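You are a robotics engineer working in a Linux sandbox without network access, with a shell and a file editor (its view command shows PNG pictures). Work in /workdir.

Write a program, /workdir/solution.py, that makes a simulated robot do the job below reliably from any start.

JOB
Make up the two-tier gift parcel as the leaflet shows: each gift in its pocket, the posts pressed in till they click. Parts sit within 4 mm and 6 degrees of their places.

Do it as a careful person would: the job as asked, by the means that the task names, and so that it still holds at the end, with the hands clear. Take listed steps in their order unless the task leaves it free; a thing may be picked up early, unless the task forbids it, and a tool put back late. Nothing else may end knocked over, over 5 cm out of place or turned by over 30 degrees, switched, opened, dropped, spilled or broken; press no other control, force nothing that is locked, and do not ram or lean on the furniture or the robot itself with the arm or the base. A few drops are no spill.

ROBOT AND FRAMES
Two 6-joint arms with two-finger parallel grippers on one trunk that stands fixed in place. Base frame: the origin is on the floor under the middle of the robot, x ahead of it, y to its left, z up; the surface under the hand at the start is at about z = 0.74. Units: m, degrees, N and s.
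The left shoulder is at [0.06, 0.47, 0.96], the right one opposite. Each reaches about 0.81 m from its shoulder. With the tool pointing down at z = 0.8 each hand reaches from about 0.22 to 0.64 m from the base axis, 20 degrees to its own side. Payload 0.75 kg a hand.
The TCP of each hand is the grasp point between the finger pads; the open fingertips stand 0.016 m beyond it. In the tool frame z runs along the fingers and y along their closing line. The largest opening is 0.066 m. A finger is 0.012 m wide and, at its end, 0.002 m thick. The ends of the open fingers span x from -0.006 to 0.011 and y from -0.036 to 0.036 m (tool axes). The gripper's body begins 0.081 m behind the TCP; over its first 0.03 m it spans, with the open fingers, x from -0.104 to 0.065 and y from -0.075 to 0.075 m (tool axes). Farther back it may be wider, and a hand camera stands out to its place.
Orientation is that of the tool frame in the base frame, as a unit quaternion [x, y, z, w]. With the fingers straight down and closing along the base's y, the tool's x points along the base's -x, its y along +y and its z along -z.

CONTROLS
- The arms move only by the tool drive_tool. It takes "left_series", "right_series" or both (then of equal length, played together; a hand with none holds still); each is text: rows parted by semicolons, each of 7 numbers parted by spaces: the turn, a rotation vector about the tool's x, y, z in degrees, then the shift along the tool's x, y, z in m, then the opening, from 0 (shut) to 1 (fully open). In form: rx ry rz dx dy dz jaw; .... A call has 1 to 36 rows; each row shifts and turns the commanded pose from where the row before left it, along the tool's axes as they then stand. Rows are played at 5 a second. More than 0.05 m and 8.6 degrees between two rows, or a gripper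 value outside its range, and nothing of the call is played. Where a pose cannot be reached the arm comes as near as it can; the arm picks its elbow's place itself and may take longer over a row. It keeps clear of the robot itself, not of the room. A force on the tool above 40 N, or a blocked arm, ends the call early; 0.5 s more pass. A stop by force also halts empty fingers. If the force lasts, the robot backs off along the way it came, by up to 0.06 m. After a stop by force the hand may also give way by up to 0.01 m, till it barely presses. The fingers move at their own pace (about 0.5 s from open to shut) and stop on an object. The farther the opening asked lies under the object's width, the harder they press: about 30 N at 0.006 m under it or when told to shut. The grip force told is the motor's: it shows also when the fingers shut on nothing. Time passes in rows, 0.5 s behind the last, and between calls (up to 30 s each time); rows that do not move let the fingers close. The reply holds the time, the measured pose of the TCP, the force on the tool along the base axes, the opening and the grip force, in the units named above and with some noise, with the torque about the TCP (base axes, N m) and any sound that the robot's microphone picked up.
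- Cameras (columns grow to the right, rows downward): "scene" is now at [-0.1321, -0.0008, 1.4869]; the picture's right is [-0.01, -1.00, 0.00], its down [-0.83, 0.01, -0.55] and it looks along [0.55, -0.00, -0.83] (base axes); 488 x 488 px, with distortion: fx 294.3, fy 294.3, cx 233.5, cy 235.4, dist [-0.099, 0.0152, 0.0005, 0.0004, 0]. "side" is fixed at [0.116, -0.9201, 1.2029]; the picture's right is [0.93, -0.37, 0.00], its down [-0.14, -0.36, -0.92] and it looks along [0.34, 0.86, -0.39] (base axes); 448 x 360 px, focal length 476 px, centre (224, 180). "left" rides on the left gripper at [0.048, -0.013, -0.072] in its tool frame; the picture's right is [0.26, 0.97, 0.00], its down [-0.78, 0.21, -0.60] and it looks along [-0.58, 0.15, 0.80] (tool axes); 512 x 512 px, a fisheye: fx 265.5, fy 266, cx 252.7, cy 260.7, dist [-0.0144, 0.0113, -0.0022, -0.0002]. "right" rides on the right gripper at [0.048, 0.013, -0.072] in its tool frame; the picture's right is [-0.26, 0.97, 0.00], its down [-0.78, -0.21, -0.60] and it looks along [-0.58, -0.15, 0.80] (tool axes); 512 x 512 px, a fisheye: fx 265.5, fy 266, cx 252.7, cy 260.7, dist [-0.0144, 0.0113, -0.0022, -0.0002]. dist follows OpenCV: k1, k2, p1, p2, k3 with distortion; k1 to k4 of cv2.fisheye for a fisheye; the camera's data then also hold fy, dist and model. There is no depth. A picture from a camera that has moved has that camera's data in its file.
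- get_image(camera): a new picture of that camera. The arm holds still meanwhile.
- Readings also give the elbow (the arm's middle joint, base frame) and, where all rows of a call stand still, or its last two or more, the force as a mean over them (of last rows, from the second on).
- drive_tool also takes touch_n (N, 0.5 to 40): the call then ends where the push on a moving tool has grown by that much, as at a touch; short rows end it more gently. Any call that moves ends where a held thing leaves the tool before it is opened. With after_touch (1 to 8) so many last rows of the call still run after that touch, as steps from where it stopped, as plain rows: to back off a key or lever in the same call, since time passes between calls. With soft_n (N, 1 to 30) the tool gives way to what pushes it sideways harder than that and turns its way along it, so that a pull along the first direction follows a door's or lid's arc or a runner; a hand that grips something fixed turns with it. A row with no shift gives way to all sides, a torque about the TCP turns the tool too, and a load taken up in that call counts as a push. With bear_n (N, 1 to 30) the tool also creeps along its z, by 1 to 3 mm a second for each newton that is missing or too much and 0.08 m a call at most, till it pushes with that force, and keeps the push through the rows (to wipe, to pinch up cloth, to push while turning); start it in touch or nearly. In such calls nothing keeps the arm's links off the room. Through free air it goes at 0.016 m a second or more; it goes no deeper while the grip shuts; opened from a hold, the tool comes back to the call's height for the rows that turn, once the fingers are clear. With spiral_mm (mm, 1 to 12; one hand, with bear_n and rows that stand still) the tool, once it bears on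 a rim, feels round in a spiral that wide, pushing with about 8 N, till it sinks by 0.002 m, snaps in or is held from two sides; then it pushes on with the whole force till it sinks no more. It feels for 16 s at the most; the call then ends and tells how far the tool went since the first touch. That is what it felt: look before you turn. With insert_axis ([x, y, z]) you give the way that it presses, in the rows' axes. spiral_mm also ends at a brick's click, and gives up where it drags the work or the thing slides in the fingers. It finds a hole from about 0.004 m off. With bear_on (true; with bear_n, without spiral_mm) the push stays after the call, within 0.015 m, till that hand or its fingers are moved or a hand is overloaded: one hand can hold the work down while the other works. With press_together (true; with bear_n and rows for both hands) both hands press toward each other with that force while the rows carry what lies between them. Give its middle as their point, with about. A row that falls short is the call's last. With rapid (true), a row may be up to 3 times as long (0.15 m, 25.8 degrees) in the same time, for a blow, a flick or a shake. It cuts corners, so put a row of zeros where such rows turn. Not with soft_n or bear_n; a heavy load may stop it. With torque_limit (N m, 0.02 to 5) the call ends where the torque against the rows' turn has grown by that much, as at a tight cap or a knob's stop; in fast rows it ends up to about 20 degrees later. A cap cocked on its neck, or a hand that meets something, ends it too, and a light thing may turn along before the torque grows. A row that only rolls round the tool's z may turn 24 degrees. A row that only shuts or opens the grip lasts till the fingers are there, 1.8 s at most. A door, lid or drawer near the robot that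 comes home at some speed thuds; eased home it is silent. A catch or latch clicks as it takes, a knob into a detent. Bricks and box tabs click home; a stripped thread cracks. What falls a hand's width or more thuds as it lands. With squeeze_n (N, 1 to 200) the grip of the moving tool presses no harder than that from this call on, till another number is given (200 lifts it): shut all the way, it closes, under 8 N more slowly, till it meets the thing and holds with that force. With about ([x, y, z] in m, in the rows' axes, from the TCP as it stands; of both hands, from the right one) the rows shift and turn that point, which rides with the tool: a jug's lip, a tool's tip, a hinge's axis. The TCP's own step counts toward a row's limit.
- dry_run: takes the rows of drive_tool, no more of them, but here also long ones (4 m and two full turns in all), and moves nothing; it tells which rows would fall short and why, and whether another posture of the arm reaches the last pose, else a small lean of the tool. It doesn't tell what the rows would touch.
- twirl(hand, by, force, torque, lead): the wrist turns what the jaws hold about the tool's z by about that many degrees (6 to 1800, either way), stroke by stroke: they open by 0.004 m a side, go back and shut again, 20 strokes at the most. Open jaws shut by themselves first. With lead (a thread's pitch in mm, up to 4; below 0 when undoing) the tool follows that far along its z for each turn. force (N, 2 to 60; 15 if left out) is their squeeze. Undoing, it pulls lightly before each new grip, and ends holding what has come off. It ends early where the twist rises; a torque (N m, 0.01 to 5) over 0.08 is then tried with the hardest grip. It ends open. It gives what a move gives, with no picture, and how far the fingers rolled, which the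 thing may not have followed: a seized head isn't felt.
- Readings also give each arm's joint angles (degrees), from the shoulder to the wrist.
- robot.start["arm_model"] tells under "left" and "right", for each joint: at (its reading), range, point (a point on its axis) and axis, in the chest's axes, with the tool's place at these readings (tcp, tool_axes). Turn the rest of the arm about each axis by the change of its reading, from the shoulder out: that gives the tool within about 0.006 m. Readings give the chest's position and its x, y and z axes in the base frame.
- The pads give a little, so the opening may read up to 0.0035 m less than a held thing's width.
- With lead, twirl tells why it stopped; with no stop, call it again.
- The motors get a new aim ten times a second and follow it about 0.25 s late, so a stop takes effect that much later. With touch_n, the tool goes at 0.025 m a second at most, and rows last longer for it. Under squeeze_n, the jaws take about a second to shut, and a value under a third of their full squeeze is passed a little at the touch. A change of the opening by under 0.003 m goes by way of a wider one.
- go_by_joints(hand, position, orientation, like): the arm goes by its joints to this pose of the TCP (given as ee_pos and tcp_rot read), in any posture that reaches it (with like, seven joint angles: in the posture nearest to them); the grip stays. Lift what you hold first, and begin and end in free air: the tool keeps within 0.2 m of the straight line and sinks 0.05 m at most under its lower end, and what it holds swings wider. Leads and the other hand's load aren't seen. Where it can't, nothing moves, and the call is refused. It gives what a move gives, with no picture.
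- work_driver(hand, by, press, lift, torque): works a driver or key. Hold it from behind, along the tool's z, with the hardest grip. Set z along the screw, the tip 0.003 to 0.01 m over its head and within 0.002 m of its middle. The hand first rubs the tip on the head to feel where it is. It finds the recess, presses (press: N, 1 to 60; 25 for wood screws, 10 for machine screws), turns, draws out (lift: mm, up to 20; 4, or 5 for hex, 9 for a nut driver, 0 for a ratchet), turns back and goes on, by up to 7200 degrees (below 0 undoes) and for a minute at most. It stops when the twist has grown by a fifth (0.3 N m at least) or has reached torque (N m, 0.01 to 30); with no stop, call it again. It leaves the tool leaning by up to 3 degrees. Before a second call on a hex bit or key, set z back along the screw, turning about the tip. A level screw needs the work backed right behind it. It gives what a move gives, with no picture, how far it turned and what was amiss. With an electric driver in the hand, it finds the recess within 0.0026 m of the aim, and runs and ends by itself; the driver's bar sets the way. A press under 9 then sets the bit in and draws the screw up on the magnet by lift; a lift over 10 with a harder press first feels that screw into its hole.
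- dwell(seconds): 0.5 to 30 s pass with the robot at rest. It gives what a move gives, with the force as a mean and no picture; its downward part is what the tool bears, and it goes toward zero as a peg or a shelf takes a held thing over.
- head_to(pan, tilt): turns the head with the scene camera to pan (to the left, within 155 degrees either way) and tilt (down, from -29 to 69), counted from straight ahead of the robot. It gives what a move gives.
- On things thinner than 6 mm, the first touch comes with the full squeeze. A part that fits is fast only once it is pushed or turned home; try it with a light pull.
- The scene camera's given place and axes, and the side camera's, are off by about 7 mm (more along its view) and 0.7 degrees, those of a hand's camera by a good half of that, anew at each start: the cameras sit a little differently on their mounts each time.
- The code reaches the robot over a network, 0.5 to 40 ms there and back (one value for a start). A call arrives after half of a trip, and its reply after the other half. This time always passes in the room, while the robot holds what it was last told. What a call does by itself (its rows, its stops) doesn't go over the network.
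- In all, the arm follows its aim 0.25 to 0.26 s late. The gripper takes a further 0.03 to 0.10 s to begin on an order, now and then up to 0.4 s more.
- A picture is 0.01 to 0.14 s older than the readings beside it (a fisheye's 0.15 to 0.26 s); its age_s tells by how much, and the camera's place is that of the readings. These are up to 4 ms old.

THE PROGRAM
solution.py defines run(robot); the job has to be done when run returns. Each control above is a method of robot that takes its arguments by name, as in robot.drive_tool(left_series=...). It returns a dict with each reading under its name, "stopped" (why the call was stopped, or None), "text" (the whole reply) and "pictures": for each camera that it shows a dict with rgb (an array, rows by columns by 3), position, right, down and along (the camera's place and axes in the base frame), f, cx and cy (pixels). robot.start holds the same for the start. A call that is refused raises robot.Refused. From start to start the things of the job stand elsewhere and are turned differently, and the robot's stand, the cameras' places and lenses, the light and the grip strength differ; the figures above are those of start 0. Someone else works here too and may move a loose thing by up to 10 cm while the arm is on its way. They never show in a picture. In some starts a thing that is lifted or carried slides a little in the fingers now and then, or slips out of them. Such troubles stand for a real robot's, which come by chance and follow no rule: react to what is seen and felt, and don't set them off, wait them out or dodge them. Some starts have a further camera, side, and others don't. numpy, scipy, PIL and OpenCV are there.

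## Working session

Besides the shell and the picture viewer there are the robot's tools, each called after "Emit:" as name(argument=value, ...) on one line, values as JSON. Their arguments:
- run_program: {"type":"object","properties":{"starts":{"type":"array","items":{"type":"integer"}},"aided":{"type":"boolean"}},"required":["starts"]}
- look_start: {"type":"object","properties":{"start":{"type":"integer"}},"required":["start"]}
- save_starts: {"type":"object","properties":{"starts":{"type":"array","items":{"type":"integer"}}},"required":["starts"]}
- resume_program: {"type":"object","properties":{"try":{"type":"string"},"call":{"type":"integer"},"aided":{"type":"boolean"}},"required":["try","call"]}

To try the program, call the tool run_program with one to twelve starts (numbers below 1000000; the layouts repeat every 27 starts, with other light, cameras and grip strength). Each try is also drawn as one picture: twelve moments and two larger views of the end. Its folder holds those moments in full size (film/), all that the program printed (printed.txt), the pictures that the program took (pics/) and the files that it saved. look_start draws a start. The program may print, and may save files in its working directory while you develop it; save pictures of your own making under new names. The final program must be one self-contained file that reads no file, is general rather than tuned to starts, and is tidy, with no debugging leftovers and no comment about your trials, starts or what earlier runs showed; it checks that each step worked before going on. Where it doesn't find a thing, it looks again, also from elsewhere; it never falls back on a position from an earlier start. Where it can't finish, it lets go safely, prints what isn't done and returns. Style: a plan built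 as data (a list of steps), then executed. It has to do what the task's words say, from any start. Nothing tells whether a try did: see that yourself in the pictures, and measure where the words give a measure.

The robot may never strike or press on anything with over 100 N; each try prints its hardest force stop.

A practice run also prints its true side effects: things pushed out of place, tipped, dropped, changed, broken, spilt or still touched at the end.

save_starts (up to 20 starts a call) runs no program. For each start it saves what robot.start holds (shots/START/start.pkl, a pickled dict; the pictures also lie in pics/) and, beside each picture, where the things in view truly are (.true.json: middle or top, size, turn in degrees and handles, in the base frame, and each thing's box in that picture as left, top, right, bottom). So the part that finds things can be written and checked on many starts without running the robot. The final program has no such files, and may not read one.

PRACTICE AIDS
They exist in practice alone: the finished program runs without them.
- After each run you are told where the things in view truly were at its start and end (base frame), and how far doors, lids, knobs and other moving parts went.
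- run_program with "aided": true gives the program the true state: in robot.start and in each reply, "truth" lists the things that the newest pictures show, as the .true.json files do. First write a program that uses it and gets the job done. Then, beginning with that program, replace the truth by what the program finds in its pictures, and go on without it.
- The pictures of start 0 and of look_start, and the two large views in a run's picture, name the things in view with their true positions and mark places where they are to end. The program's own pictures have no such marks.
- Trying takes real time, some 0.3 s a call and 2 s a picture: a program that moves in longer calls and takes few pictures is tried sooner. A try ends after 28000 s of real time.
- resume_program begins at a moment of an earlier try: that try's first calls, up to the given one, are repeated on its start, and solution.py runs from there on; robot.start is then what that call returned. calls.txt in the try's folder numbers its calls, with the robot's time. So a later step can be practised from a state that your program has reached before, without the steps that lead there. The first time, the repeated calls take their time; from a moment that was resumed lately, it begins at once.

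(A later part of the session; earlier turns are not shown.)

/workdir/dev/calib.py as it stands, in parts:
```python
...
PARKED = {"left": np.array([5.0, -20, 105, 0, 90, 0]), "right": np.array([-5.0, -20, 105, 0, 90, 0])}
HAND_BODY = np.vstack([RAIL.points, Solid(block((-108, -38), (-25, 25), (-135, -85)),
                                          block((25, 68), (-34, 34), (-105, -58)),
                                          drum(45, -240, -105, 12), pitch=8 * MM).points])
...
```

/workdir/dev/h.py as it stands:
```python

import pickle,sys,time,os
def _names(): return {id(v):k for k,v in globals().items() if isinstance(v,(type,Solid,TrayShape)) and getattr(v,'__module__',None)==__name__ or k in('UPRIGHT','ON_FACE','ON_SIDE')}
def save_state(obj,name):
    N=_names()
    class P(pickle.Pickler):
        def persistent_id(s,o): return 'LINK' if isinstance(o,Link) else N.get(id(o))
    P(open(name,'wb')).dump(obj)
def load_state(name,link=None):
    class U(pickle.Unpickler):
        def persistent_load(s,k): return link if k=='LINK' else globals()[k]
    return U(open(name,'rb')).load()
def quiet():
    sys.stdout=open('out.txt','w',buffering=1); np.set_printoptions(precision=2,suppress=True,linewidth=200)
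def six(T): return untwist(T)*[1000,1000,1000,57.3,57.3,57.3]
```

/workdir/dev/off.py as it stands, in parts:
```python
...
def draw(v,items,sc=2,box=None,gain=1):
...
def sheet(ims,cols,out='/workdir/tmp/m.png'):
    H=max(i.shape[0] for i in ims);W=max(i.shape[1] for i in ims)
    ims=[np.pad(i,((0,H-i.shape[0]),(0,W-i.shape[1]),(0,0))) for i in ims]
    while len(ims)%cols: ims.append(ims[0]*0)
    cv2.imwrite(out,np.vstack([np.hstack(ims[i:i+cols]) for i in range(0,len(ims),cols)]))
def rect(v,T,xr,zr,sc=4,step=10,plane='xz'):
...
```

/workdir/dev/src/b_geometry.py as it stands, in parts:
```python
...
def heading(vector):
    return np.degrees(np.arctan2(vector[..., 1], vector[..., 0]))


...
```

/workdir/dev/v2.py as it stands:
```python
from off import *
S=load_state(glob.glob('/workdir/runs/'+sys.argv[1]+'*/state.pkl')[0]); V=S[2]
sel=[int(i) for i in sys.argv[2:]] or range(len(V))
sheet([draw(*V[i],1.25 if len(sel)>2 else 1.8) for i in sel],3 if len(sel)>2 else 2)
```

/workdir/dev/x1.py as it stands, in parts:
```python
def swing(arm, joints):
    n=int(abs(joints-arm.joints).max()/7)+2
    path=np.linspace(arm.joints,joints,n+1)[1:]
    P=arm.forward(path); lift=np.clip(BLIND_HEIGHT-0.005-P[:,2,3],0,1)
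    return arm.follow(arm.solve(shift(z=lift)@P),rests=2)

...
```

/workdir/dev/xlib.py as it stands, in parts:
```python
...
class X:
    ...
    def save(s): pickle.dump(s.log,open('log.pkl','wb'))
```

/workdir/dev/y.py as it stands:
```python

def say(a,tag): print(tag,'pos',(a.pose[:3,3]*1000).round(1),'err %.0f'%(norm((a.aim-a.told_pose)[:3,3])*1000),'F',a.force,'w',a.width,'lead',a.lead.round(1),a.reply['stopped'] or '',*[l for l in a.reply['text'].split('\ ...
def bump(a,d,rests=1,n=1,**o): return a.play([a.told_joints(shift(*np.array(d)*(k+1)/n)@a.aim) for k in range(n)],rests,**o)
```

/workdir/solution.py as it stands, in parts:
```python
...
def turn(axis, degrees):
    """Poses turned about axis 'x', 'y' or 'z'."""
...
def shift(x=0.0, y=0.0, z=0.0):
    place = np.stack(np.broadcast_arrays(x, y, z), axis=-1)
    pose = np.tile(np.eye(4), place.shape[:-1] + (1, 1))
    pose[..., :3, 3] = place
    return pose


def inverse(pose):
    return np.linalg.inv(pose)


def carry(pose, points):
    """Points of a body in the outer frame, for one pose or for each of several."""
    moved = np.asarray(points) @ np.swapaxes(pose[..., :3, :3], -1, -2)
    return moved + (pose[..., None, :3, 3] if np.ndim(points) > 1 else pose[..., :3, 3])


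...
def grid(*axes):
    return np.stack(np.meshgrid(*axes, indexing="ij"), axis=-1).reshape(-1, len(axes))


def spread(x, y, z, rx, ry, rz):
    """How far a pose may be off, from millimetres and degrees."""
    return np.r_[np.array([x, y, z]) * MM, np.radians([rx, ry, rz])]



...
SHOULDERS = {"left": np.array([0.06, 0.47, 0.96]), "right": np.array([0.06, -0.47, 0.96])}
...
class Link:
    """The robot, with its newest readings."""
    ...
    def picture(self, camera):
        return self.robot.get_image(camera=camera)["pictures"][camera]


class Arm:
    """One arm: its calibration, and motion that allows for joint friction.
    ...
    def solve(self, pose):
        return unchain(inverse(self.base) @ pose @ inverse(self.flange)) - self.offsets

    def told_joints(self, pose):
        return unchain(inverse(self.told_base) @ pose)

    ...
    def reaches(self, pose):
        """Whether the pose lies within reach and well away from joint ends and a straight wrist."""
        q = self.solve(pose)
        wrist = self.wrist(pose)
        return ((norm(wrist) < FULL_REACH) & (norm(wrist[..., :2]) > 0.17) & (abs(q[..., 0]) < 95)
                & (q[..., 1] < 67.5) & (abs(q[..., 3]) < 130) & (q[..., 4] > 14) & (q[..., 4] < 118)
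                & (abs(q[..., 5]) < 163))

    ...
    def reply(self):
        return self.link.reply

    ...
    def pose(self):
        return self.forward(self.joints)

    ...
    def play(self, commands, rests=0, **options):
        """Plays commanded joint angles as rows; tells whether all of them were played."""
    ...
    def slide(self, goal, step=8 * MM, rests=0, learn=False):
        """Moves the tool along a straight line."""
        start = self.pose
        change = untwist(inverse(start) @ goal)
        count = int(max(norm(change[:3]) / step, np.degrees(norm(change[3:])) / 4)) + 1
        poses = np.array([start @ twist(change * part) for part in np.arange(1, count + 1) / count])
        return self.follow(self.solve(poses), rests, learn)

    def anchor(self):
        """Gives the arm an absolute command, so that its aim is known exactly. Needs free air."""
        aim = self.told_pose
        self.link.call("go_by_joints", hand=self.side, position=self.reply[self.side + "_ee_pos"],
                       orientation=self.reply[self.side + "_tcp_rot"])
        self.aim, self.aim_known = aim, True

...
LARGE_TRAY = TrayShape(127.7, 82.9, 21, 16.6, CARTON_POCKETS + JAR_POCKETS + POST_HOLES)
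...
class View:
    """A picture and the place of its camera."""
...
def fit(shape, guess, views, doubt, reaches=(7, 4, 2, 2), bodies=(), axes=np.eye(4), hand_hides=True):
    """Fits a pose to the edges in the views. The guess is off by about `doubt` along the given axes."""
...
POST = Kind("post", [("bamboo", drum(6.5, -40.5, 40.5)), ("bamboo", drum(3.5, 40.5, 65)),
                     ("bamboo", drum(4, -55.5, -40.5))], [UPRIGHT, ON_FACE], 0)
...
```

View /workdir/tmp/m.png

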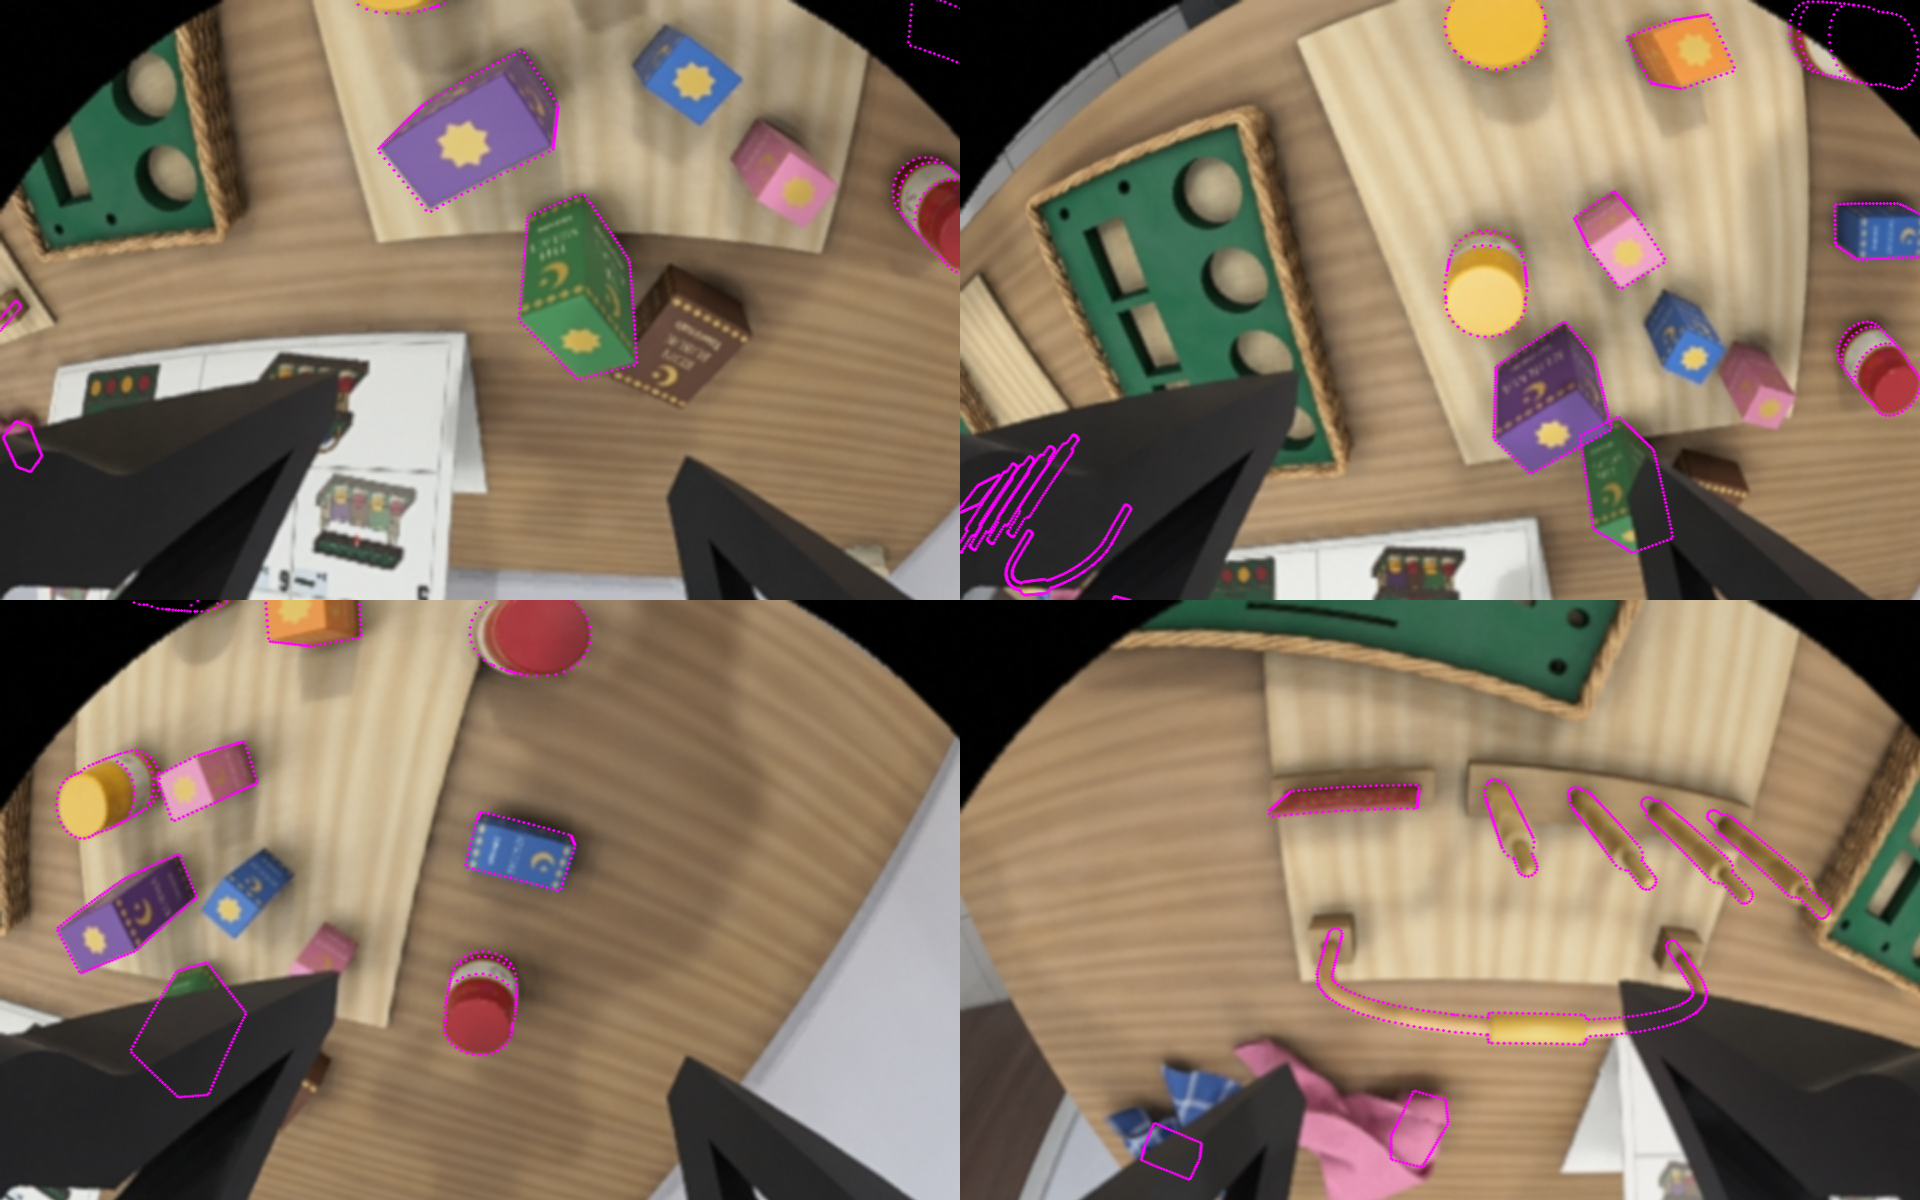

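```bash
cd /workdir/dev; echo "def tpose(t): return shift(*t['centre'])@turn('z',t['yaw'])" >> y.py; cat src/[a-f]_*.py calib.py x1.py h.py y.py x4.py > ../solution.py; python -m pyflakes ../solution.py 2>&1 | head -3
```

```text
python3.13: No module named pyflakes
```

Emit:
resume_program(try="014_start10", call=48)

```text
start 10: the program ran to its end; ended at 160 s after 18 calls; force stops 0; side effects: parcel post0 is still touched; parcel post0 does not stay where it was left; picture: runs/020_start10/film.png
truly, at the start (base frame, m): large rattan tray middle [0.436, 0.006, 0.756], turned -91.0 degrees; tea carton middle [0.722, 0.337, 0.778], turned -40.0 degrees; coffee carton middle [0.407, 0.509, 0.778], turned -114.0 degrees; date carton middle [0.559, 0.491, 0.778], turned -125.0 degrees; small jam jar middle [0.304, 0.432, 0.776], turned -113.0 degrees; small honey jar middle [0.576, 0.183, 0.776], turned -64.0 degrees; small jam jar middle [0.408, 0.304, 0.776], turned -85.0 degrees; small honey jar middle [0.398, 0.227, 0.776], turned -7.0 degrees; small rattan tray middle [0.337, -0.3, 0.764], turned -90.0 degrees; sweet carton middle [0.422, 0.386, 0.775], turned -88.0 degrees; sweet carton middle [0.589, -0.063, 0.767], turned -87.0 degrees; sweet carton middle [0.638, 0.256, 0.767], turned 137.0 degrees; sweet carton middle [0.475, 0.207, 0.775], turned 74.0 degrees; sweet carton middle [0.493, 0.322, 0.775], turned 125.0 degrees; greeting sign middle [0.457, -0.395, 0.771], turned -90.0 degrees; rattan arch middle [0.552, -0.3, 0.8], turned -90.0 degrees
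truly, at the end (base frame, m): large rattan tray middle [0.436, 0.006, 0.756], turned -91.0 degrees; tea carton middle [0.722, 0.337, 0.778], turned -40.0 degrees; coffee carton middle [0.407, 0.509, 0.778], turned -114.0 degrees; date carton middle [0.559, 0.491, 0.778], turned -125.0 degrees; small jam jar middle [0.304, 0.432, 0.776], turned -113.0 degrees; small honey jar middle [0.576, 0.183, 0.776], turned -64.0 degrees; small jam jar middle [0.408, 0.304, 0.776], turned -85.0 degrees; small honey jar middle [0.398, 0.227, 0.776], turned -7.0 degrees; small rattan tray middle [0.337, -0.3, 0.764], turned -90.0 degrees; sweet carton middle [0.422, 0.386, 0.775], turned -88.0 degrees; sweet carton middle [0.589, -0.063, 0.767], turned -87.0 degrees; sweet carton middle [0.638, 0.256, 0.767], turned 137.0 degrees; sweet carton middle [0.475, 0.207, 0.775], turned 74.0 degrees; sweet carton middle [0.493, 0.322, 0.775], turned 125.0 degrees; greeting sign middle [0.457, -0.395, 0.771], turned -90.0 degrees; rattan arch middle [0.552, -0.3, 0.8], turned -90.0 degrees
```

```bash
cd /workdir; cat runs/020*/out.txt; cd dev; python v2.py 020 0 1 2 4 5 6
```

```text
0.6068519972060943 [ 0.46 -0.19  0.8 ] 0.48290170822278433
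True
hover pos [ 457.2 -182.8  891.4] err 2 F [0.8 0.9 1.7] w 0.0348 lead [ 0.  -0.2 -0.1  0.1  0.   0.2] 
[ 1.13 -0.36  0.49 -1.2   0.15 -0.11] 52 87
down pos [ 458.9 -183.   831.4] err 3 F [0.  1.5 2.7] w 0.0348 lead [-0.2 -0.3  0.   0.1 -0.1 -0. ] 
[-0.25 -0.32  1.5   0.18  0.12 -0.56]
before [ 2.39 -0.44 29.39] [0.53 0.22] 46 90
shut pos [ 459.  -183.3  831.2] err 3 F [1.5 0.  7.5] w 0.0126 lead [-0.2 -0.3 -0.   0.1 -0.1  0.2] 
shut [ 6.    1.01 27.78] [4.83 1.9 ] 39 53
up pos [ 458.9 -183.1  923.9] err 26 F [ 0.  -0.6 -5.1] w 0.0126 lead [-0.1 -2.6 -0.7  0.1  0.1  0.3] 
up [ 6.81  1.22 22.23] [4.41 1.87] 40 52
over pos [ 442.9 -105.5  921.4] err 8 F [-6.3 -6.7 -0.5] w 0.0126 lead [ 0.1 -0.2 -1.   0.   0.3  0.1] 
over [ 6.29  1.03 19.26] [2.31 0.94] 40 53
low pos [ 442.5 -105.6  850.8] err 4 F [1.7 1.7 2.4] w 0.0126 lead [ 0.1 -0.6  0.3 -0.1 -0.7 -0. ] 
low [ 6.21  1.08 19.13] [2.53 1.08] 42 53
[ 0.64 -0.84  0.37 -0.11  0.08  0.03] 85 103
tip in tray [113.11   5.26  14.78]
```

View /workdir/tmp/m.png

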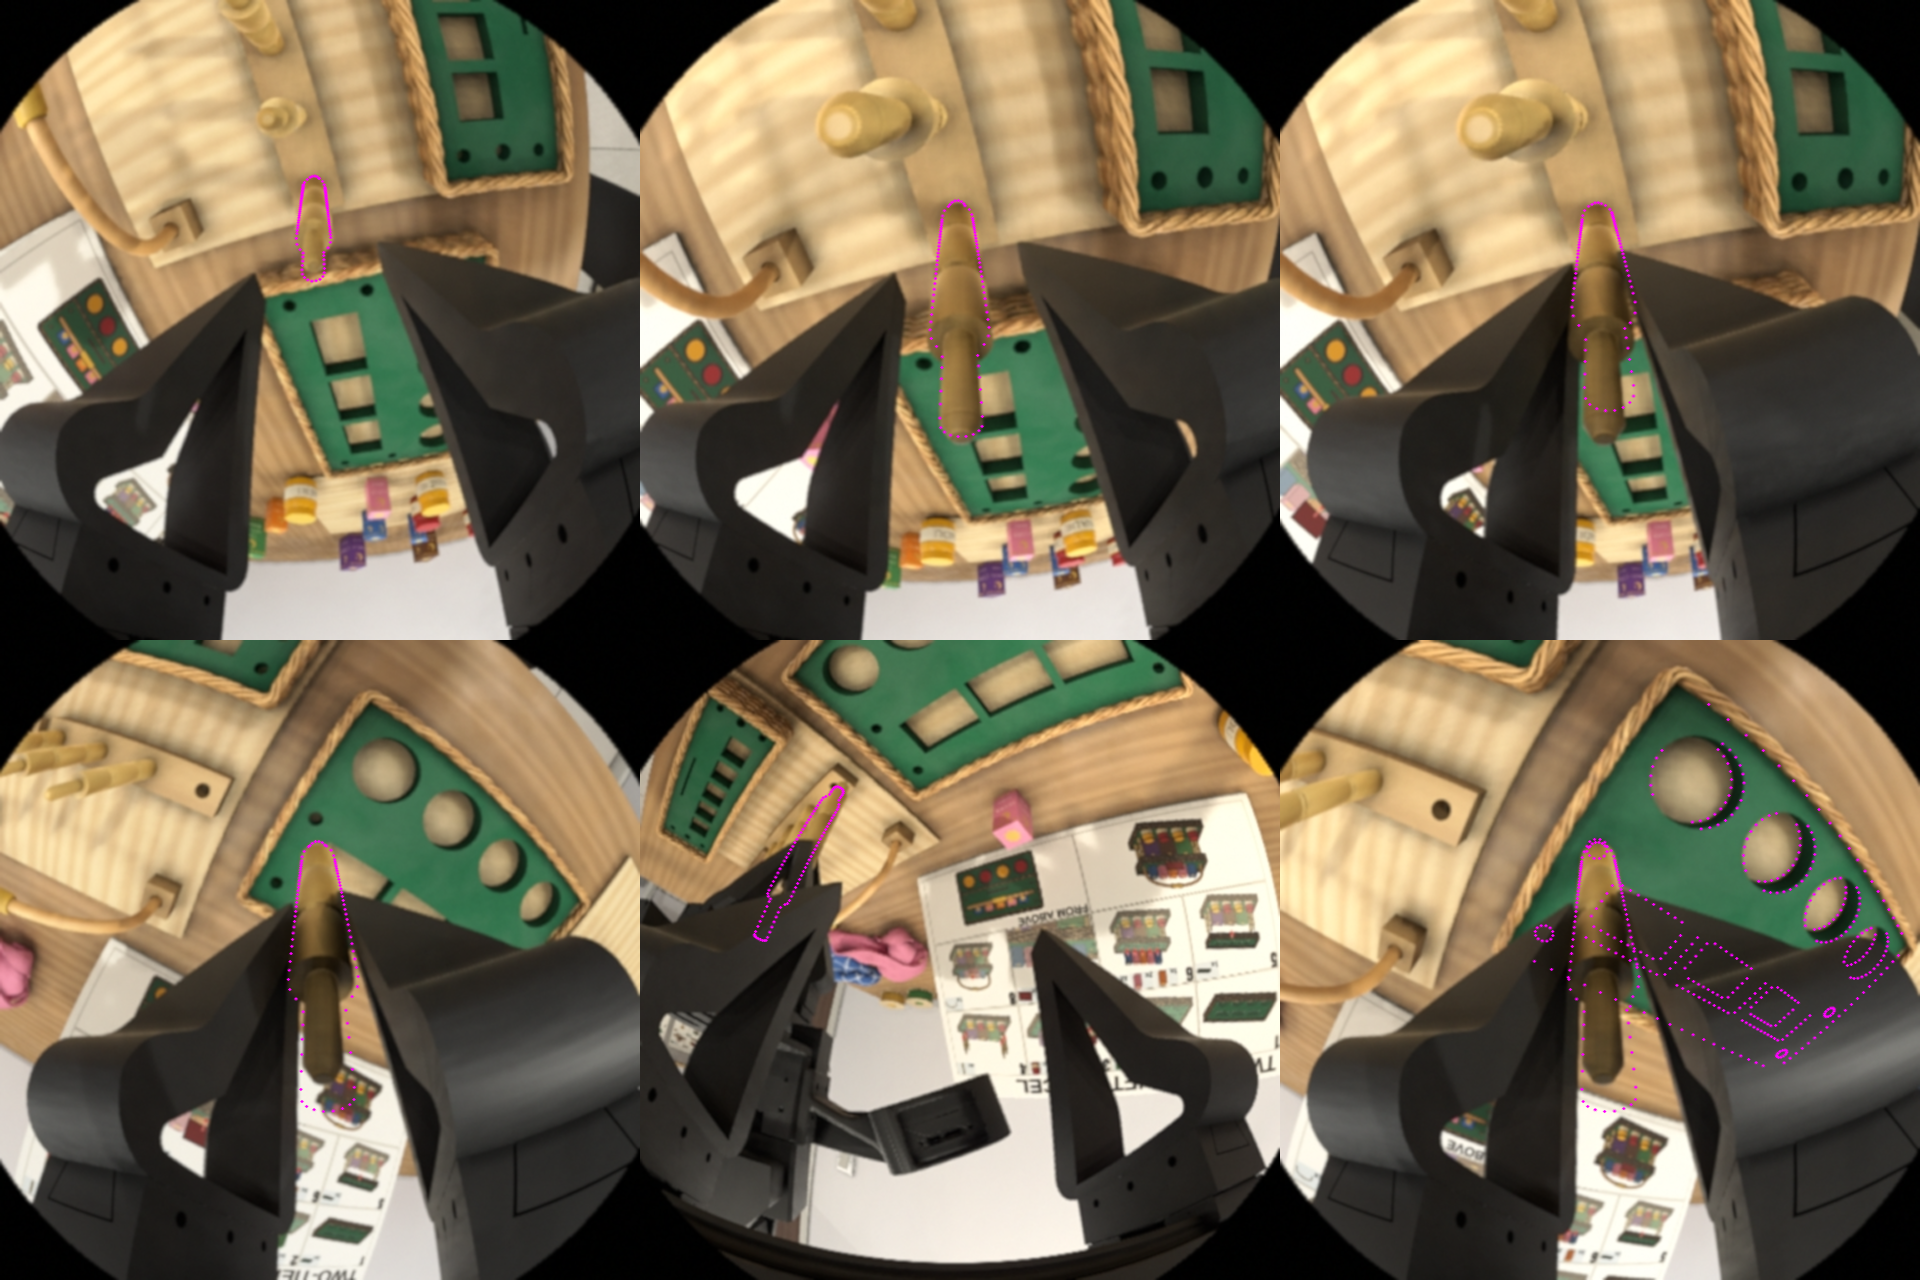

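```bash
cd /workdir/dev; tail -2 ../runs/020_start10/calls.txt; cat >> y.py <<'EOF'
def watch(arm,target,dist,elev,azs):
    # tool poses whose camera sees the target in the clear part of its picture
    az,el,roll=grid(azs,elev,(0,-20,20,-40,40)).T
    cam=shift(*target)@turn('z',az)@turn('y',90+el)@turn('z',90+roll)@shift(z=-dist)@turn('x',-25)
    P=cam@inverse(arm.mount); return P[arm.reaches(P)]
EOF
cat > x4.py <<'EOF'
def run(robot):
    quiet(); link=Link(robot)
    arms,poses,V,held,T=load_state('/workdir/runs/020_start10/state.pkl',link); b,a=arms; V=[]
    held=shift(.0024,0,.029)@turn('y',180)
    H=shift(*carry(T,[.112,.007,.0705]))@turn('z',45)@turn('y',180)@shift(x=-.002)
    S=shift(-.06,.10,.07)@H
    a.slide(shift(z=.07)@H); a.slide(S,rests=2)
    for tz,el in((-.03,(10,15,20)),(-.03,(30,35))):
        Q=watch(b,carry(a.pose@held,[0,0,tz]),.13,el,(-90,-80,-70,-60)); print(len(Q),Q[0][:3,3],carry(Q[0],HAND_BODY).min(0))
        swing(b,b.solve(shift(0,.05,.08)@Q[0])); b.slide(Q[0],rests=2); V.append((View(link.picture('left'),b),[(POST,a.pose@held)]))
    swing(b,PARKED['left'])
    a.slide(shift(z=.06)@H); a.slide(shift(z=-.008)@H,rests=2); say(a,'low'); v=View(link.picture('right'),a)
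    f=fit(LARGE_TRAY,T,[v],spread(4,4,2,.5,.5,1),bodies=[(POST,a.pose@held)]); V.append((v,[(POST,a.pose@held),(LARGE_TRAY,f.pose)]))
    print('tip in tray',carry(inverse(f.pose)@a.pose@held,[0,0,-.0555])*1000)
    save_state((arms,poses,V,held,f.pose),'state.pkl')
    a.play([],5,bear_n=12,spiral_mm=4); say(a,'spiral'); print(a.reply['text'])
    print('tip in tray',carry(inverse(f.pose)@a.pose@held,[0,0,-.0555])*1000)
EOF
cat src/[a-f]_*.py calib.py x1.py h.py y.py x4.py > ../solution.py
```

```text
65 159.6 s drive_tool
66 159.6 s get_image
```

Emit:
resume_program(try="020_start10", call=66)

```text
start 10: the program ran to its end; ended at 193 s after 13 calls; force stops 1, the hardest at 40 N; side effects: parcel post0 is still touched; picture: runs/021_start10/film.png
truly, at the start (base frame, m): large rattan tray middle [0.436, 0.006, 0.756], turned -91.0 degrees; tea carton middle [0.722, 0.337, 0.778], turned -40.0 degrees; coffee carton middle [0.407, 0.509, 0.778], turned -114.0 degrees; date carton middle [0.559, 0.491, 0.778], turned -125.0 degrees; small jam jar middle [0.304, 0.432, 0.776], turned -113.0 degrees; small honey jar middle [0.576, 0.183, 0.776], turned -64.0 degrees; small jam jar middle [0.408, 0.304, 0.776], turned -85.0 degrees; small honey jar middle [0.398, 0.227, 0.776], turned -7.0 degrees; small rattan tray middle [0.337, -0.3, 0.764], turned -90.0 degrees; sweet carton middle [0.422, 0.386, 0.775], turned -88.0 degrees; sweet carton middle [0.589, -0.063, 0.767], turned -87.0 degrees; sweet carton middle [0.638, 0.256, 0.767], turned 137.0 degrees; sweet carton middle [0.475, 0.207, 0.775], turned 74.0 degrees; sweet carton middle [0.493, 0.322, 0.775], turned 125.0 degrees; greeting sign middle [0.457, -0.395,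 0.771], turned -90.0 degrees; rattan arch middle [0.552, -0.3, 0.8], turned -90.0 degrees
truly, at the end (base frame, m): large rattan tray middle [0.436, 0.006, 0.756], turned -91.0 degrees; tea carton middle [0.722, 0.337, 0.778], turned -40.0 degrees; coffee carton middle [0.407, 0.509, 0.778], turned -114.0 degrees; date carton middle [0.559, 0.491, 0.778], turned -125.0 degrees; small jam jar middle [0.304, 0.432, 0.776], turned -113.0 degrees; small honey jar middle [0.576, 0.183, 0.776], turned -64.0 degrees; small jam jar middle [0.408, 0.304, 0.776], turned -85.0 degrees; small honey jar middle [0.398, 0.227, 0.776], turned -7.0 degrees; small rattan tray middle [0.337, -0.3, 0.764], turned -90.0 degrees; sweet carton middle [0.422, 0.386, 0.775], turned -88.0 degrees; sweet carton middle [0.589, -0.063, 0.767], turned -87.0 degrees; sweet carton middle [0.638, 0.256, 0.767], turned 137.0 degrees; sweet carton middle [0.475, 0.207, 0.775], turned 74.0 degrees; sweet carton middle [0.493, 0.322, 0.775], turned 125.0 degrees; greeting sign middle [0.457, -0.395, 0.771], turned -90.0 degrees; rattan arch middle [0.552, -0.3, 0.8], turned -90.0 degrees
```

```bash
cd /workdir; cat runs/021*/out.txt; cd dev; cat > v3.py <<'EOF'
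from off import *
S=load_state(glob.glob('/workdir/runs/021*/state.pkl')[0]); V=S[2]; ims=[]
for v,it in V[:2]:
    P=it[0][1]; T=shift(*P[:3,3])@turn('z',heading(P[:3,3]-v.eye)-90)
    ims.append(rect(v,T,(-30,30),(-80,70),6))
ims.append(draw(V[1][0],[],1.5,(150,0,400,512)))
sheet(ims,3)
EOF
python v3.py
```

```text
29 [0.38 0.03 0.88] [0.29 0.07 0.84]
29 [0.38 0.01 0.89] [ 0.3  -0.    0.87]
low pos [369.  -16.9 888.4] err 0 F [1.4 0.7 0.4] w 0.0127 lead [0. 0. 0. 0. 0. 0.] stopped in row 17 (right hand): the force on the tool passed its limit at 40 N (the readings are from after the stop) (hand on the other arm); the commanded pose is now the measured one
tip in tray [ 13.26 -67.54  42.89]
spiral pos [372.5  -7.6 877.7] err 0 F [-3.3 -4.3 -2.2] w 0.0126 lead [0. 0. 0. 0. 0. 0.] stopped in row 5 (right hand): it sank and bears again, or is held from two sides; the commanded pose is now the measured one
t: 193.4
left_ee_pos: [0.3342, 0.012, 0.902]
left_tcp_rot: [0.735, 0.558, -0.29, 0.254]
left_force: [0.5, -1.3, -0.5]
left_mean force: [0.97, 0.77, -5.62]
left_wrist_torque: [-0.03, 0.02, -0.02]
left_grip_width: 0.0659
left_grasp_force: 0.0
left_joint angles: [46.5, 26.2, 0.0, 96.1, 57.2, 43.9, -97.4]
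left_elbow: [0.1878, 0.334, 1.2037]
right_ee_pos: [0.3702, -0.0041, 0.8786]
right_tcp_rot: [-0.43, 0.898, 0.061, 0.071]
right_force: [-3.3, -4.3, -2.2]
right_mean force: [-0.97, -0.33, 8.3]
right_wrist_torque: [0.13, -0.03, -0.03]
right_grip_width: 0.0126
right_grasp_force: 27.3
right_joint angles: [55.6, 38.9, 0.0, 66.8, 2.2, 63.9, 3.7]
right_elbow: [0.1921, -0.2758, 1.1546]
right joints allow a turn about the tool's z of: [170.0, -10.0]
the right tool went since the first touch: [0.0008, 0.005, -0.0082]
chest position: [0.0001, -0.0001, 0.9598]
chest axes: [[1.0, 0.0, 0.0], [0.0, 1.0, 0.0], [0.0, 0.0, 1.0]]
head pan, tilt: [0.0, 48.1]
stops so far: 2, the hardest at 40 N
stopped in row 5 (right hand): it sank and bears again, or is held from two sides; the commanded pose is now the measured one
tip in tray [ -0.07 -61.85  32.74]
```

View /workdir/tmp/m.png

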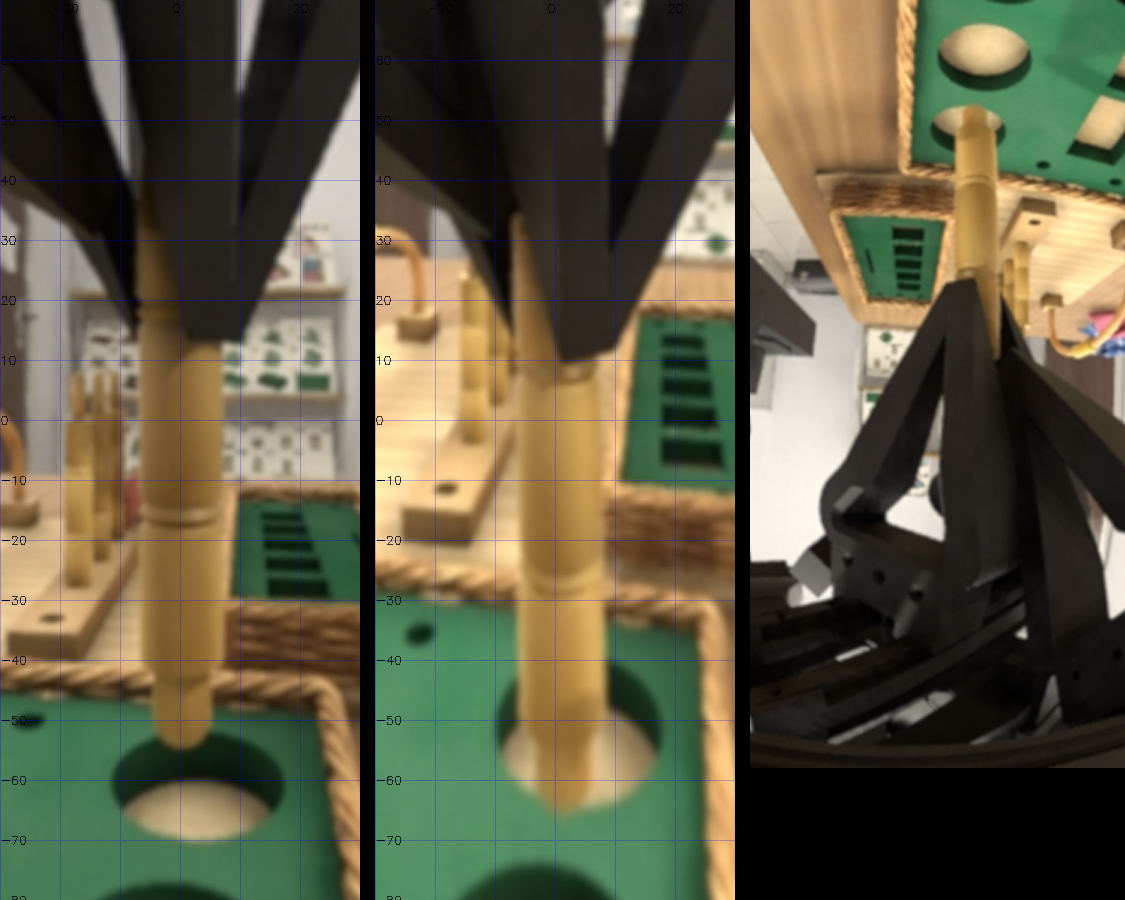

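```bash
cd /workdir/dev; cat > x4.py <<'EOF'
def run(robot):
    quiet(); link=Link(robot)
    arms,poses,V,held,T=load_state('/workdir/runs/020_start10/state.pkl',link); b,a=arms; V=[]
    held=shift(.0024,0,.029)@turn('y',180)
    tip=lambda: carry(inverse(T)@a.pose@held,[0,0,-.0535])*1000
    H=shift(*carry(T,[.112,.007,.0705]))@turn('z',45)@turn('y',180)@shift(x=-.0024)
    a.slide(shift(z=.016)@H,rests=2); say(a,'low'); print(tip())
    for k in range(14):
        bump(a,(0,0,-.003)); say(a,str(tip()))
        if k==13 or a.reply['stopped']: print(a.reply['text'],{k:v for k,v in a.reply.items() if k not in('text','pictures') and 'left' not in k and 'right' not in k}); break
    v=View(link.picture('right'),a); V.append((v,[(POST,a.pose@held),(LARGE_TRAY,T)]))
    save_state((arms,poses,V,held,T),'state.pkl')
EOF
cat src/[a-f]_*.py calib.py x1.py h.py y.py x4.py > ../solution.py
```

```text
(no output)
```

Emit:
resume_program(try="020_start10", call=66)

```text
start 10: the program ran to its end; ended at 174 s after 16 calls; force stops 0; side effects: parcel post0 is still touched; picture: runs/022_start10/film.png
truly, at the start (base frame, m): large rattan tray middle [0.436, 0.006, 0.756], turned -91.0 degrees; tea carton middle [0.722, 0.337, 0.778], turned -40.0 degrees; coffee carton middle [0.407, 0.509, 0.778], turned -114.0 degrees; date carton middle [0.559, 0.491, 0.778], turned -125.0 degrees; small jam jar middle [0.304, 0.432, 0.776], turned -113.0 degrees; small honey jar middle [0.576, 0.183, 0.776], turned -64.0 degrees; small jam jar middle [0.408, 0.304, 0.776], turned -85.0 degrees; small honey jar middle [0.398, 0.227, 0.776], turned -7.0 degrees; small rattan tray middle [0.337, -0.3, 0.764], turned -90.0 degrees; sweet carton middle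 [0.422, 0.386, 0.775], turned -88.0 degrees; sweet carton middle [0.589, -0.063, 0.767], turned -87.0 degrees; sweet carton middle [0.638, 0.256, 0.767], turned 137.0 degrees; sweet carton middle [0.475, 0.207, 0.775], turned 74.0 degrees; sweet carton middle [0.493, 0.322, 0.775], turned 125.0 degrees; greeting sign middle [0.457, -0.395, 0.771], turned -90.0 degrees; rattan arch middle [0.552, -0.3, 0.8], turned -90.0 degrees
truly, at the end (base frame, m): large rattan tray middle [0.436, 0.006, 0.756], turned -91.0 degrees; tea carton middle [0.722, 0.337, 0.778], turned -40.0 degrees; coffee carton middle [0.407, 0.509, 0.778], turned -114.0 degrees; date carton middle [0.559, 0.491, 0.778], turned -125.0 degrees; small jam jar middle [0.304, 0.432, 0.776], turned -113.0 degrees; small honey jar middle [0.576, 0.183, 0.776], turned -64.0 degrees; small jam jar middle [0.408, 0.304, 0.776], turned -85.0 degrees; small honey jar middle [0.398, 0.227, 0.776], turned -7.0 degrees; small rattan tray middle [0.337, -0.3, 0.764], turned -90.0 degrees; sweet carton middle [0.422, 0.386, 0.775], turned -88.0 degrees; sweet carton middle [0.589, -0.063, 0.767], turned -87.0 degrees; sweet carton middle [0.638, 0.256, 0.767], turned 137.0 degrees; sweet carton middle [0.475, 0.207, 0.775], turned 74.0 degrees; sweet carton middle [0.493, 0.322, 0.775], turned 125.0 degrees; greeting sign middle [0.457, -0.395, 0.771], turned -90.0 degrees; rattan arch middle [0.552, -0.3, 0.8], turned -90.0 degrees
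```

```bash
cd /workdir; cat runs/022*/out.txt | grep -v '^left\|^right\|^chest'
```

```text
low pos [ 442.5 -106.5  845.9] err 26 F [ 4.3  5.1 -2.3] w 0.0126 lead [ 0.  -2.5 -0.3  0.1 -0.   0.3] 
[113.05   7.05   1.97]
[112.49   7.79   2.16] pos [ 443.1 -106.1  846.1] err 22 F [ 6.3  5.4 -0.5] w 0.0126 lead [ 0.  -2.4  0.1  0.1 -0.5  0.3] 
[111.42   8.63   2.05] pos [ 443.8 -105.3  846. ] err 19 F [ 4.7  3.8 -0.4] w 0.0126 lead [ 0.  -2.2  0.4  0.1 -0.7  0.2] 
[110.34   9.99   2.02] pos [ 444.6 -104.6  846. ] err 16 F [4.2 4.3 0.5] w 0.0126 lead [-0.  -1.9  0.4  0.2 -0.5  0.1] 
[109.84  10.11   0.62] pos [ 444.6 -104.3  844.6] err 15 F [3.9 3.5 0.6] w 0.0126 lead [-0.  -1.7  0.4  0.1 -0.5  0.3] 
[110.17  10.02  -1.58] pos [ 444.5 -104.6  842.4] err 14 F [4.6 4.3 0.4] w 0.0126 lead [ 0.  -1.6  0.3  0.1 -0.6  0.2] 
[109.51  10.58  -1.69] pos [ 444.8 -104.3  842.3] err 11 F [1.1 0.6 1. ] w 0.0126 lead [-0.  -1.3  0.4  0.1 -0.7  0.2] 
[108.93  11.54  -1.79] pos [ 445.5 -104.   842.2] err 8 F [3.5 3.2 7.8] w 0.0126 lead [ 0.  -1.1  0.5  0.1 -0.8  0.2] 
[107.52  12.43  -1.7 ] pos [ 446.1 -102.9  842.3] err 5 F [1.8 1.1 7.2] w 0.0126 lead [-0.  -0.8  0.6  0.1 -0.8  0.2] 
[105.73  14.2   -2.01] pos [ 447.2 -101.8  842. ] err 2 F [ 3.8  5.1 12.7] w 0.0126 lead [-0.  -0.5  0.5  0.1 -0.4  0.2] 
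[104.76  15.15  -2.11] pos [ 447.9 -101.1  841.9] err 2 F [ 3.7  5.5 13. ] w 0.0126 lead [-0.  -0.3  0.7  0.1 -0.6  0.3] 
[104.25  15.85  -2.12] pos [ 448.3 -100.7  841.9] err 4 F [ 3.1  2.6 12.5] w 0.0126 lead [-0.1 -0.   0.8  0.2 -0.7  0.2] 
[102.1   17.76  -2.59] pos [449.7 -99.4 841.4] err 7 F [ 4.   4.6 17.1] w 0.0126 lead [-0.   0.3  0.8  0.1 -0.3  0.3] 
[102.    17.96  -2.59] pos [449.9 -99.3 841.4] err 10 F [-0.1  1.  15. ] w 0.0126 lead [-0.   0.5  1.   0.1 -0.8  0.3] 
[100.53  19.62  -2.88] pos [451.  -98.2 841.1] err 13 F [ 3.   3.5 17.4] w 0.0126 lead [-0.1  0.7  1.1  0.1 -0.6  0.1] 
t: 173.6
head pan, tilt: [0.0, 48.1] {'stopped': None, 't': 173.6, 'chest position': [-0.0001, -0.0001, 0.9598], 'chest axes': [[1.0, 0.0, 0.0002], [0.0, 1.0, -0.0001], [-0.0002, 0.0001, 1.0]], 'head pan, tilt': [0.0, 48.1]}
```

```bash
cd /workdir/dev; cat > x4.py <<'EOF'
def run(robot):
    quiet(); link=Link(robot); rng=np.random.default_rng(int(abs(link.reply['left_ee_pos'][0])*1e4)); D=[]
    arms=[Arm(link,s) for s in SHOULDERS]
    for a in arms: a.anchor(); swing(a,PARKED[a.side])
    for ia,a in enumerate(arms):
        def log(tag): D.append(np.r_[ia,ip,tag,a.joints,a.told_joints(a.aim),a.force,a.reply[a.side+'_wrist_torque']])
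        for ip,(r,t,s) in enumerate(((.35,0,0),(.5,0,0),(.56,10,15),(.62,25,-10),(.68,40,5))):
            P=shift(*a.shoulder)@turn('z',(-65,65)[ia])@shift(r,0,-.03)@turn('y',180-t)@turn('x',s)@turn('z',20)
            swing(a,a.solve(P)); log(0)
            c=a.told_joints(a.aim); st=np.array([.1,.3,.2,.15,.2,.15])*[1,1,-1,1,1,1]
            for sg in [1]*4+[-1]*14+[1]*14:
                c=c+sg*st; a.play(c,1); log(1)
            for k in range(3): a.play([],3); log(2)
        swing(a,PARKED[a.side])
    np.save('d.npy',D)
EOF
cat src/[a-f]_*.py calib.py x1.py h.py y.py x4.py > ../solution.py
```

```text
(no output)
```

Emit:
run_program(starts=[10,48], aided=true)

```text
start 10: the program ran to its end; ended at 370 s after 366 calls; force stops 0; side effects: none; picture: runs/023_start10/film.png
truly, at the start (base frame, m): large rattan tray middle [0.436, 0.006, 0.756], turned -91.0 degrees; tea carton middle [0.722, 0.337, 0.778], turned -40.0 degrees; coffee carton middle [0.407, 0.509, 0.778], turned -114.0 degrees; date carton middle [0.559, 0.491, 0.778], turned -125.0 degrees; small jam jar middle [0.304, 0.432, 0.776], turned -113.0 degrees; small honey jar middle [0.576, 0.183, 0.776], turned -64.0 degrees; small jam jar middle [0.408, 0.304, 0.776], turned -85.0 degrees; small honey jar middle [0.398, 0.227, 0.776], turned -7.0 degrees; small rattan tray middle [0.337, -0.3, 0.764], turned -90.0 degrees; sweet carton middle [0.422, 0.386, 0.775], turned -88.0 degrees; sweet carton middle [0.589, -0.063, 0.767], turned -87.0 degrees; sweet carton middle [0.638, 0.256, 0.767], turned 137.0 degrees; sweet carton middle [0.475, 0.207, 0.775], turned 74.0 degrees; sweet carton middle [0.493, 0.322, 0.775], turned 125.0 degrees; greeting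 sign middle [0.457, -0.395, 0.771], turned -90.0 degrees; rattan arch middle [0.552, -0.3, 0.8], turned -90.0 degrees
truly, at the end (base frame, m): large rattan tray middle [0.436, 0.006, 0.756], turned -91.0 degrees; tea carton middle [0.722, 0.337, 0.778], turned -40.0 degrees; coffee carton middle [0.407, 0.509, 0.778], turned -114.0 degrees; date carton middle [0.559, 0.491, 0.778], turned -125.0 degrees; small jam jar middle [0.304, 0.432, 0.776], turned -113.0 degrees; small honey jar middle [0.576, 0.183, 0.776], turned -64.0 degrees; small jam jar middle [0.408, 0.304, 0.776], turned -85.0 degrees; small honey jar middle [0.398, 0.227, 0.776], turned -7.0 degrees; small rattan tray middle [0.337, -0.3, 0.764], turned -90.0 degrees; sweet carton middle [0.422, 0.386, 0.775], turned -88.0 degrees; sweet carton middle [0.589, -0.063, 0.767], turned -87.0 degrees; sweet carton middle [0.638, 0.256, 0.767], turned 137.0 degrees; sweet carton middle [0.475, 0.207, 0.775], turned 74.0 degrees; sweet carton middle [0.493, 0.322, 0.775], turned 125.0 degrees; greeting sign middle [0.457, -0.395, 0.771], turned -90.0 degrees; rattan arch middle [0.552, -0.3, 0.8], turned -90.0 degrees

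start 48: the program ran to its end; ended at 368 s after 366 calls; force stops 0; side effects: none; picture: runs/023_start48/film.png
truly, at the start (base frame, m): large rattan tray middle [0.484, 0.006, 0.756], turned -92.0 degrees; tea carton middle [0.634, 0.12, 0.778], turned 171.0 degrees; coffee carton middle [0.436, 0.235, 0.786], turned 51.0 degrees; date carton middle [0.617, 0.364, 0.786], turned -4.0 degrees; small jam jar middle [0.631, 0.285, 0.776], turned 17.0 degrees; small honey jar middle [0.564, 0.492, 0.768], turned -99.0 degrees; small jam jar middle [0.302, 0.073, 0.768], turned -16.0 degrees; small honey jar middle [0.362, 0.494, 0.768], turned -44.0 degrees; small rattan tray middle [0.387, -0.3, 0.764], turned -90.0 degrees; sweet carton middle [0.318, -0.093, 0.767], turned 22.0 degrees; sweet carton middle [0.319, 0.148, 0.767], turned -145.0 degrees; sweet carton middle [0.487, 0.377, 0.775], turned 20.0 degrees; sweet carton middle [0.543, 0.355, 0.775], turned -29.0 degrees; sweet carton middle [0.686, 0.49, 0.767], turned -103.0 degrees; greeting sign middle [0.507, -0.395, 0.771], turned -90.0 degrees; rattan arch middle [0.602, -0.3, 0.8], turned -90.0 degrees
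truly, at the end (base frame, m): large rattan tray middle [0.484, 0.006, 0.756], turned -92.0 degrees; tea carton middle [0.634, 0.12, 0.778], turned 171.0 degrees; coffee carton middle [0.436, 0.235, 0.786], turned 51.0 degrees; date carton middle [0.617, 0.364, 0.786], turned -4.0 degrees; small jam jar middle [0.631, 0.285, 0.776], turned 17.0 degrees; small honey jar middle [0.564, 0.492, 0.768], turned -99.0 degrees; small jam jar middle [0.302, 0.073, 0.768], turned -16.0 degrees; small honey jar middle [0.362, 0.494, 0.768], turned -44.0 degrees; small rattan tray middle [0.387, -0.3, 0.764], turned -90.0 degrees; sweet carton middle [0.318, -0.093, 0.767], turned 22.0 degrees; sweet carton middle [0.319, 0.148, 0.767], turned -145.0 degrees; sweet carton middle [0.487, 0.377, 0.775], turned 20.0 degrees; sweet carton middle [0.543, 0.355, 0.775], turned -29.0 degrees; sweet carton middle [0.686, 0.49, 0.767], turned -103.0 degrees; greeting sign middle [0.507, -0.395, 0.771], turned -90.0 degrees; rattan arch middle [0.602, -0.3, 0.8], turned -90.0 degrees
```

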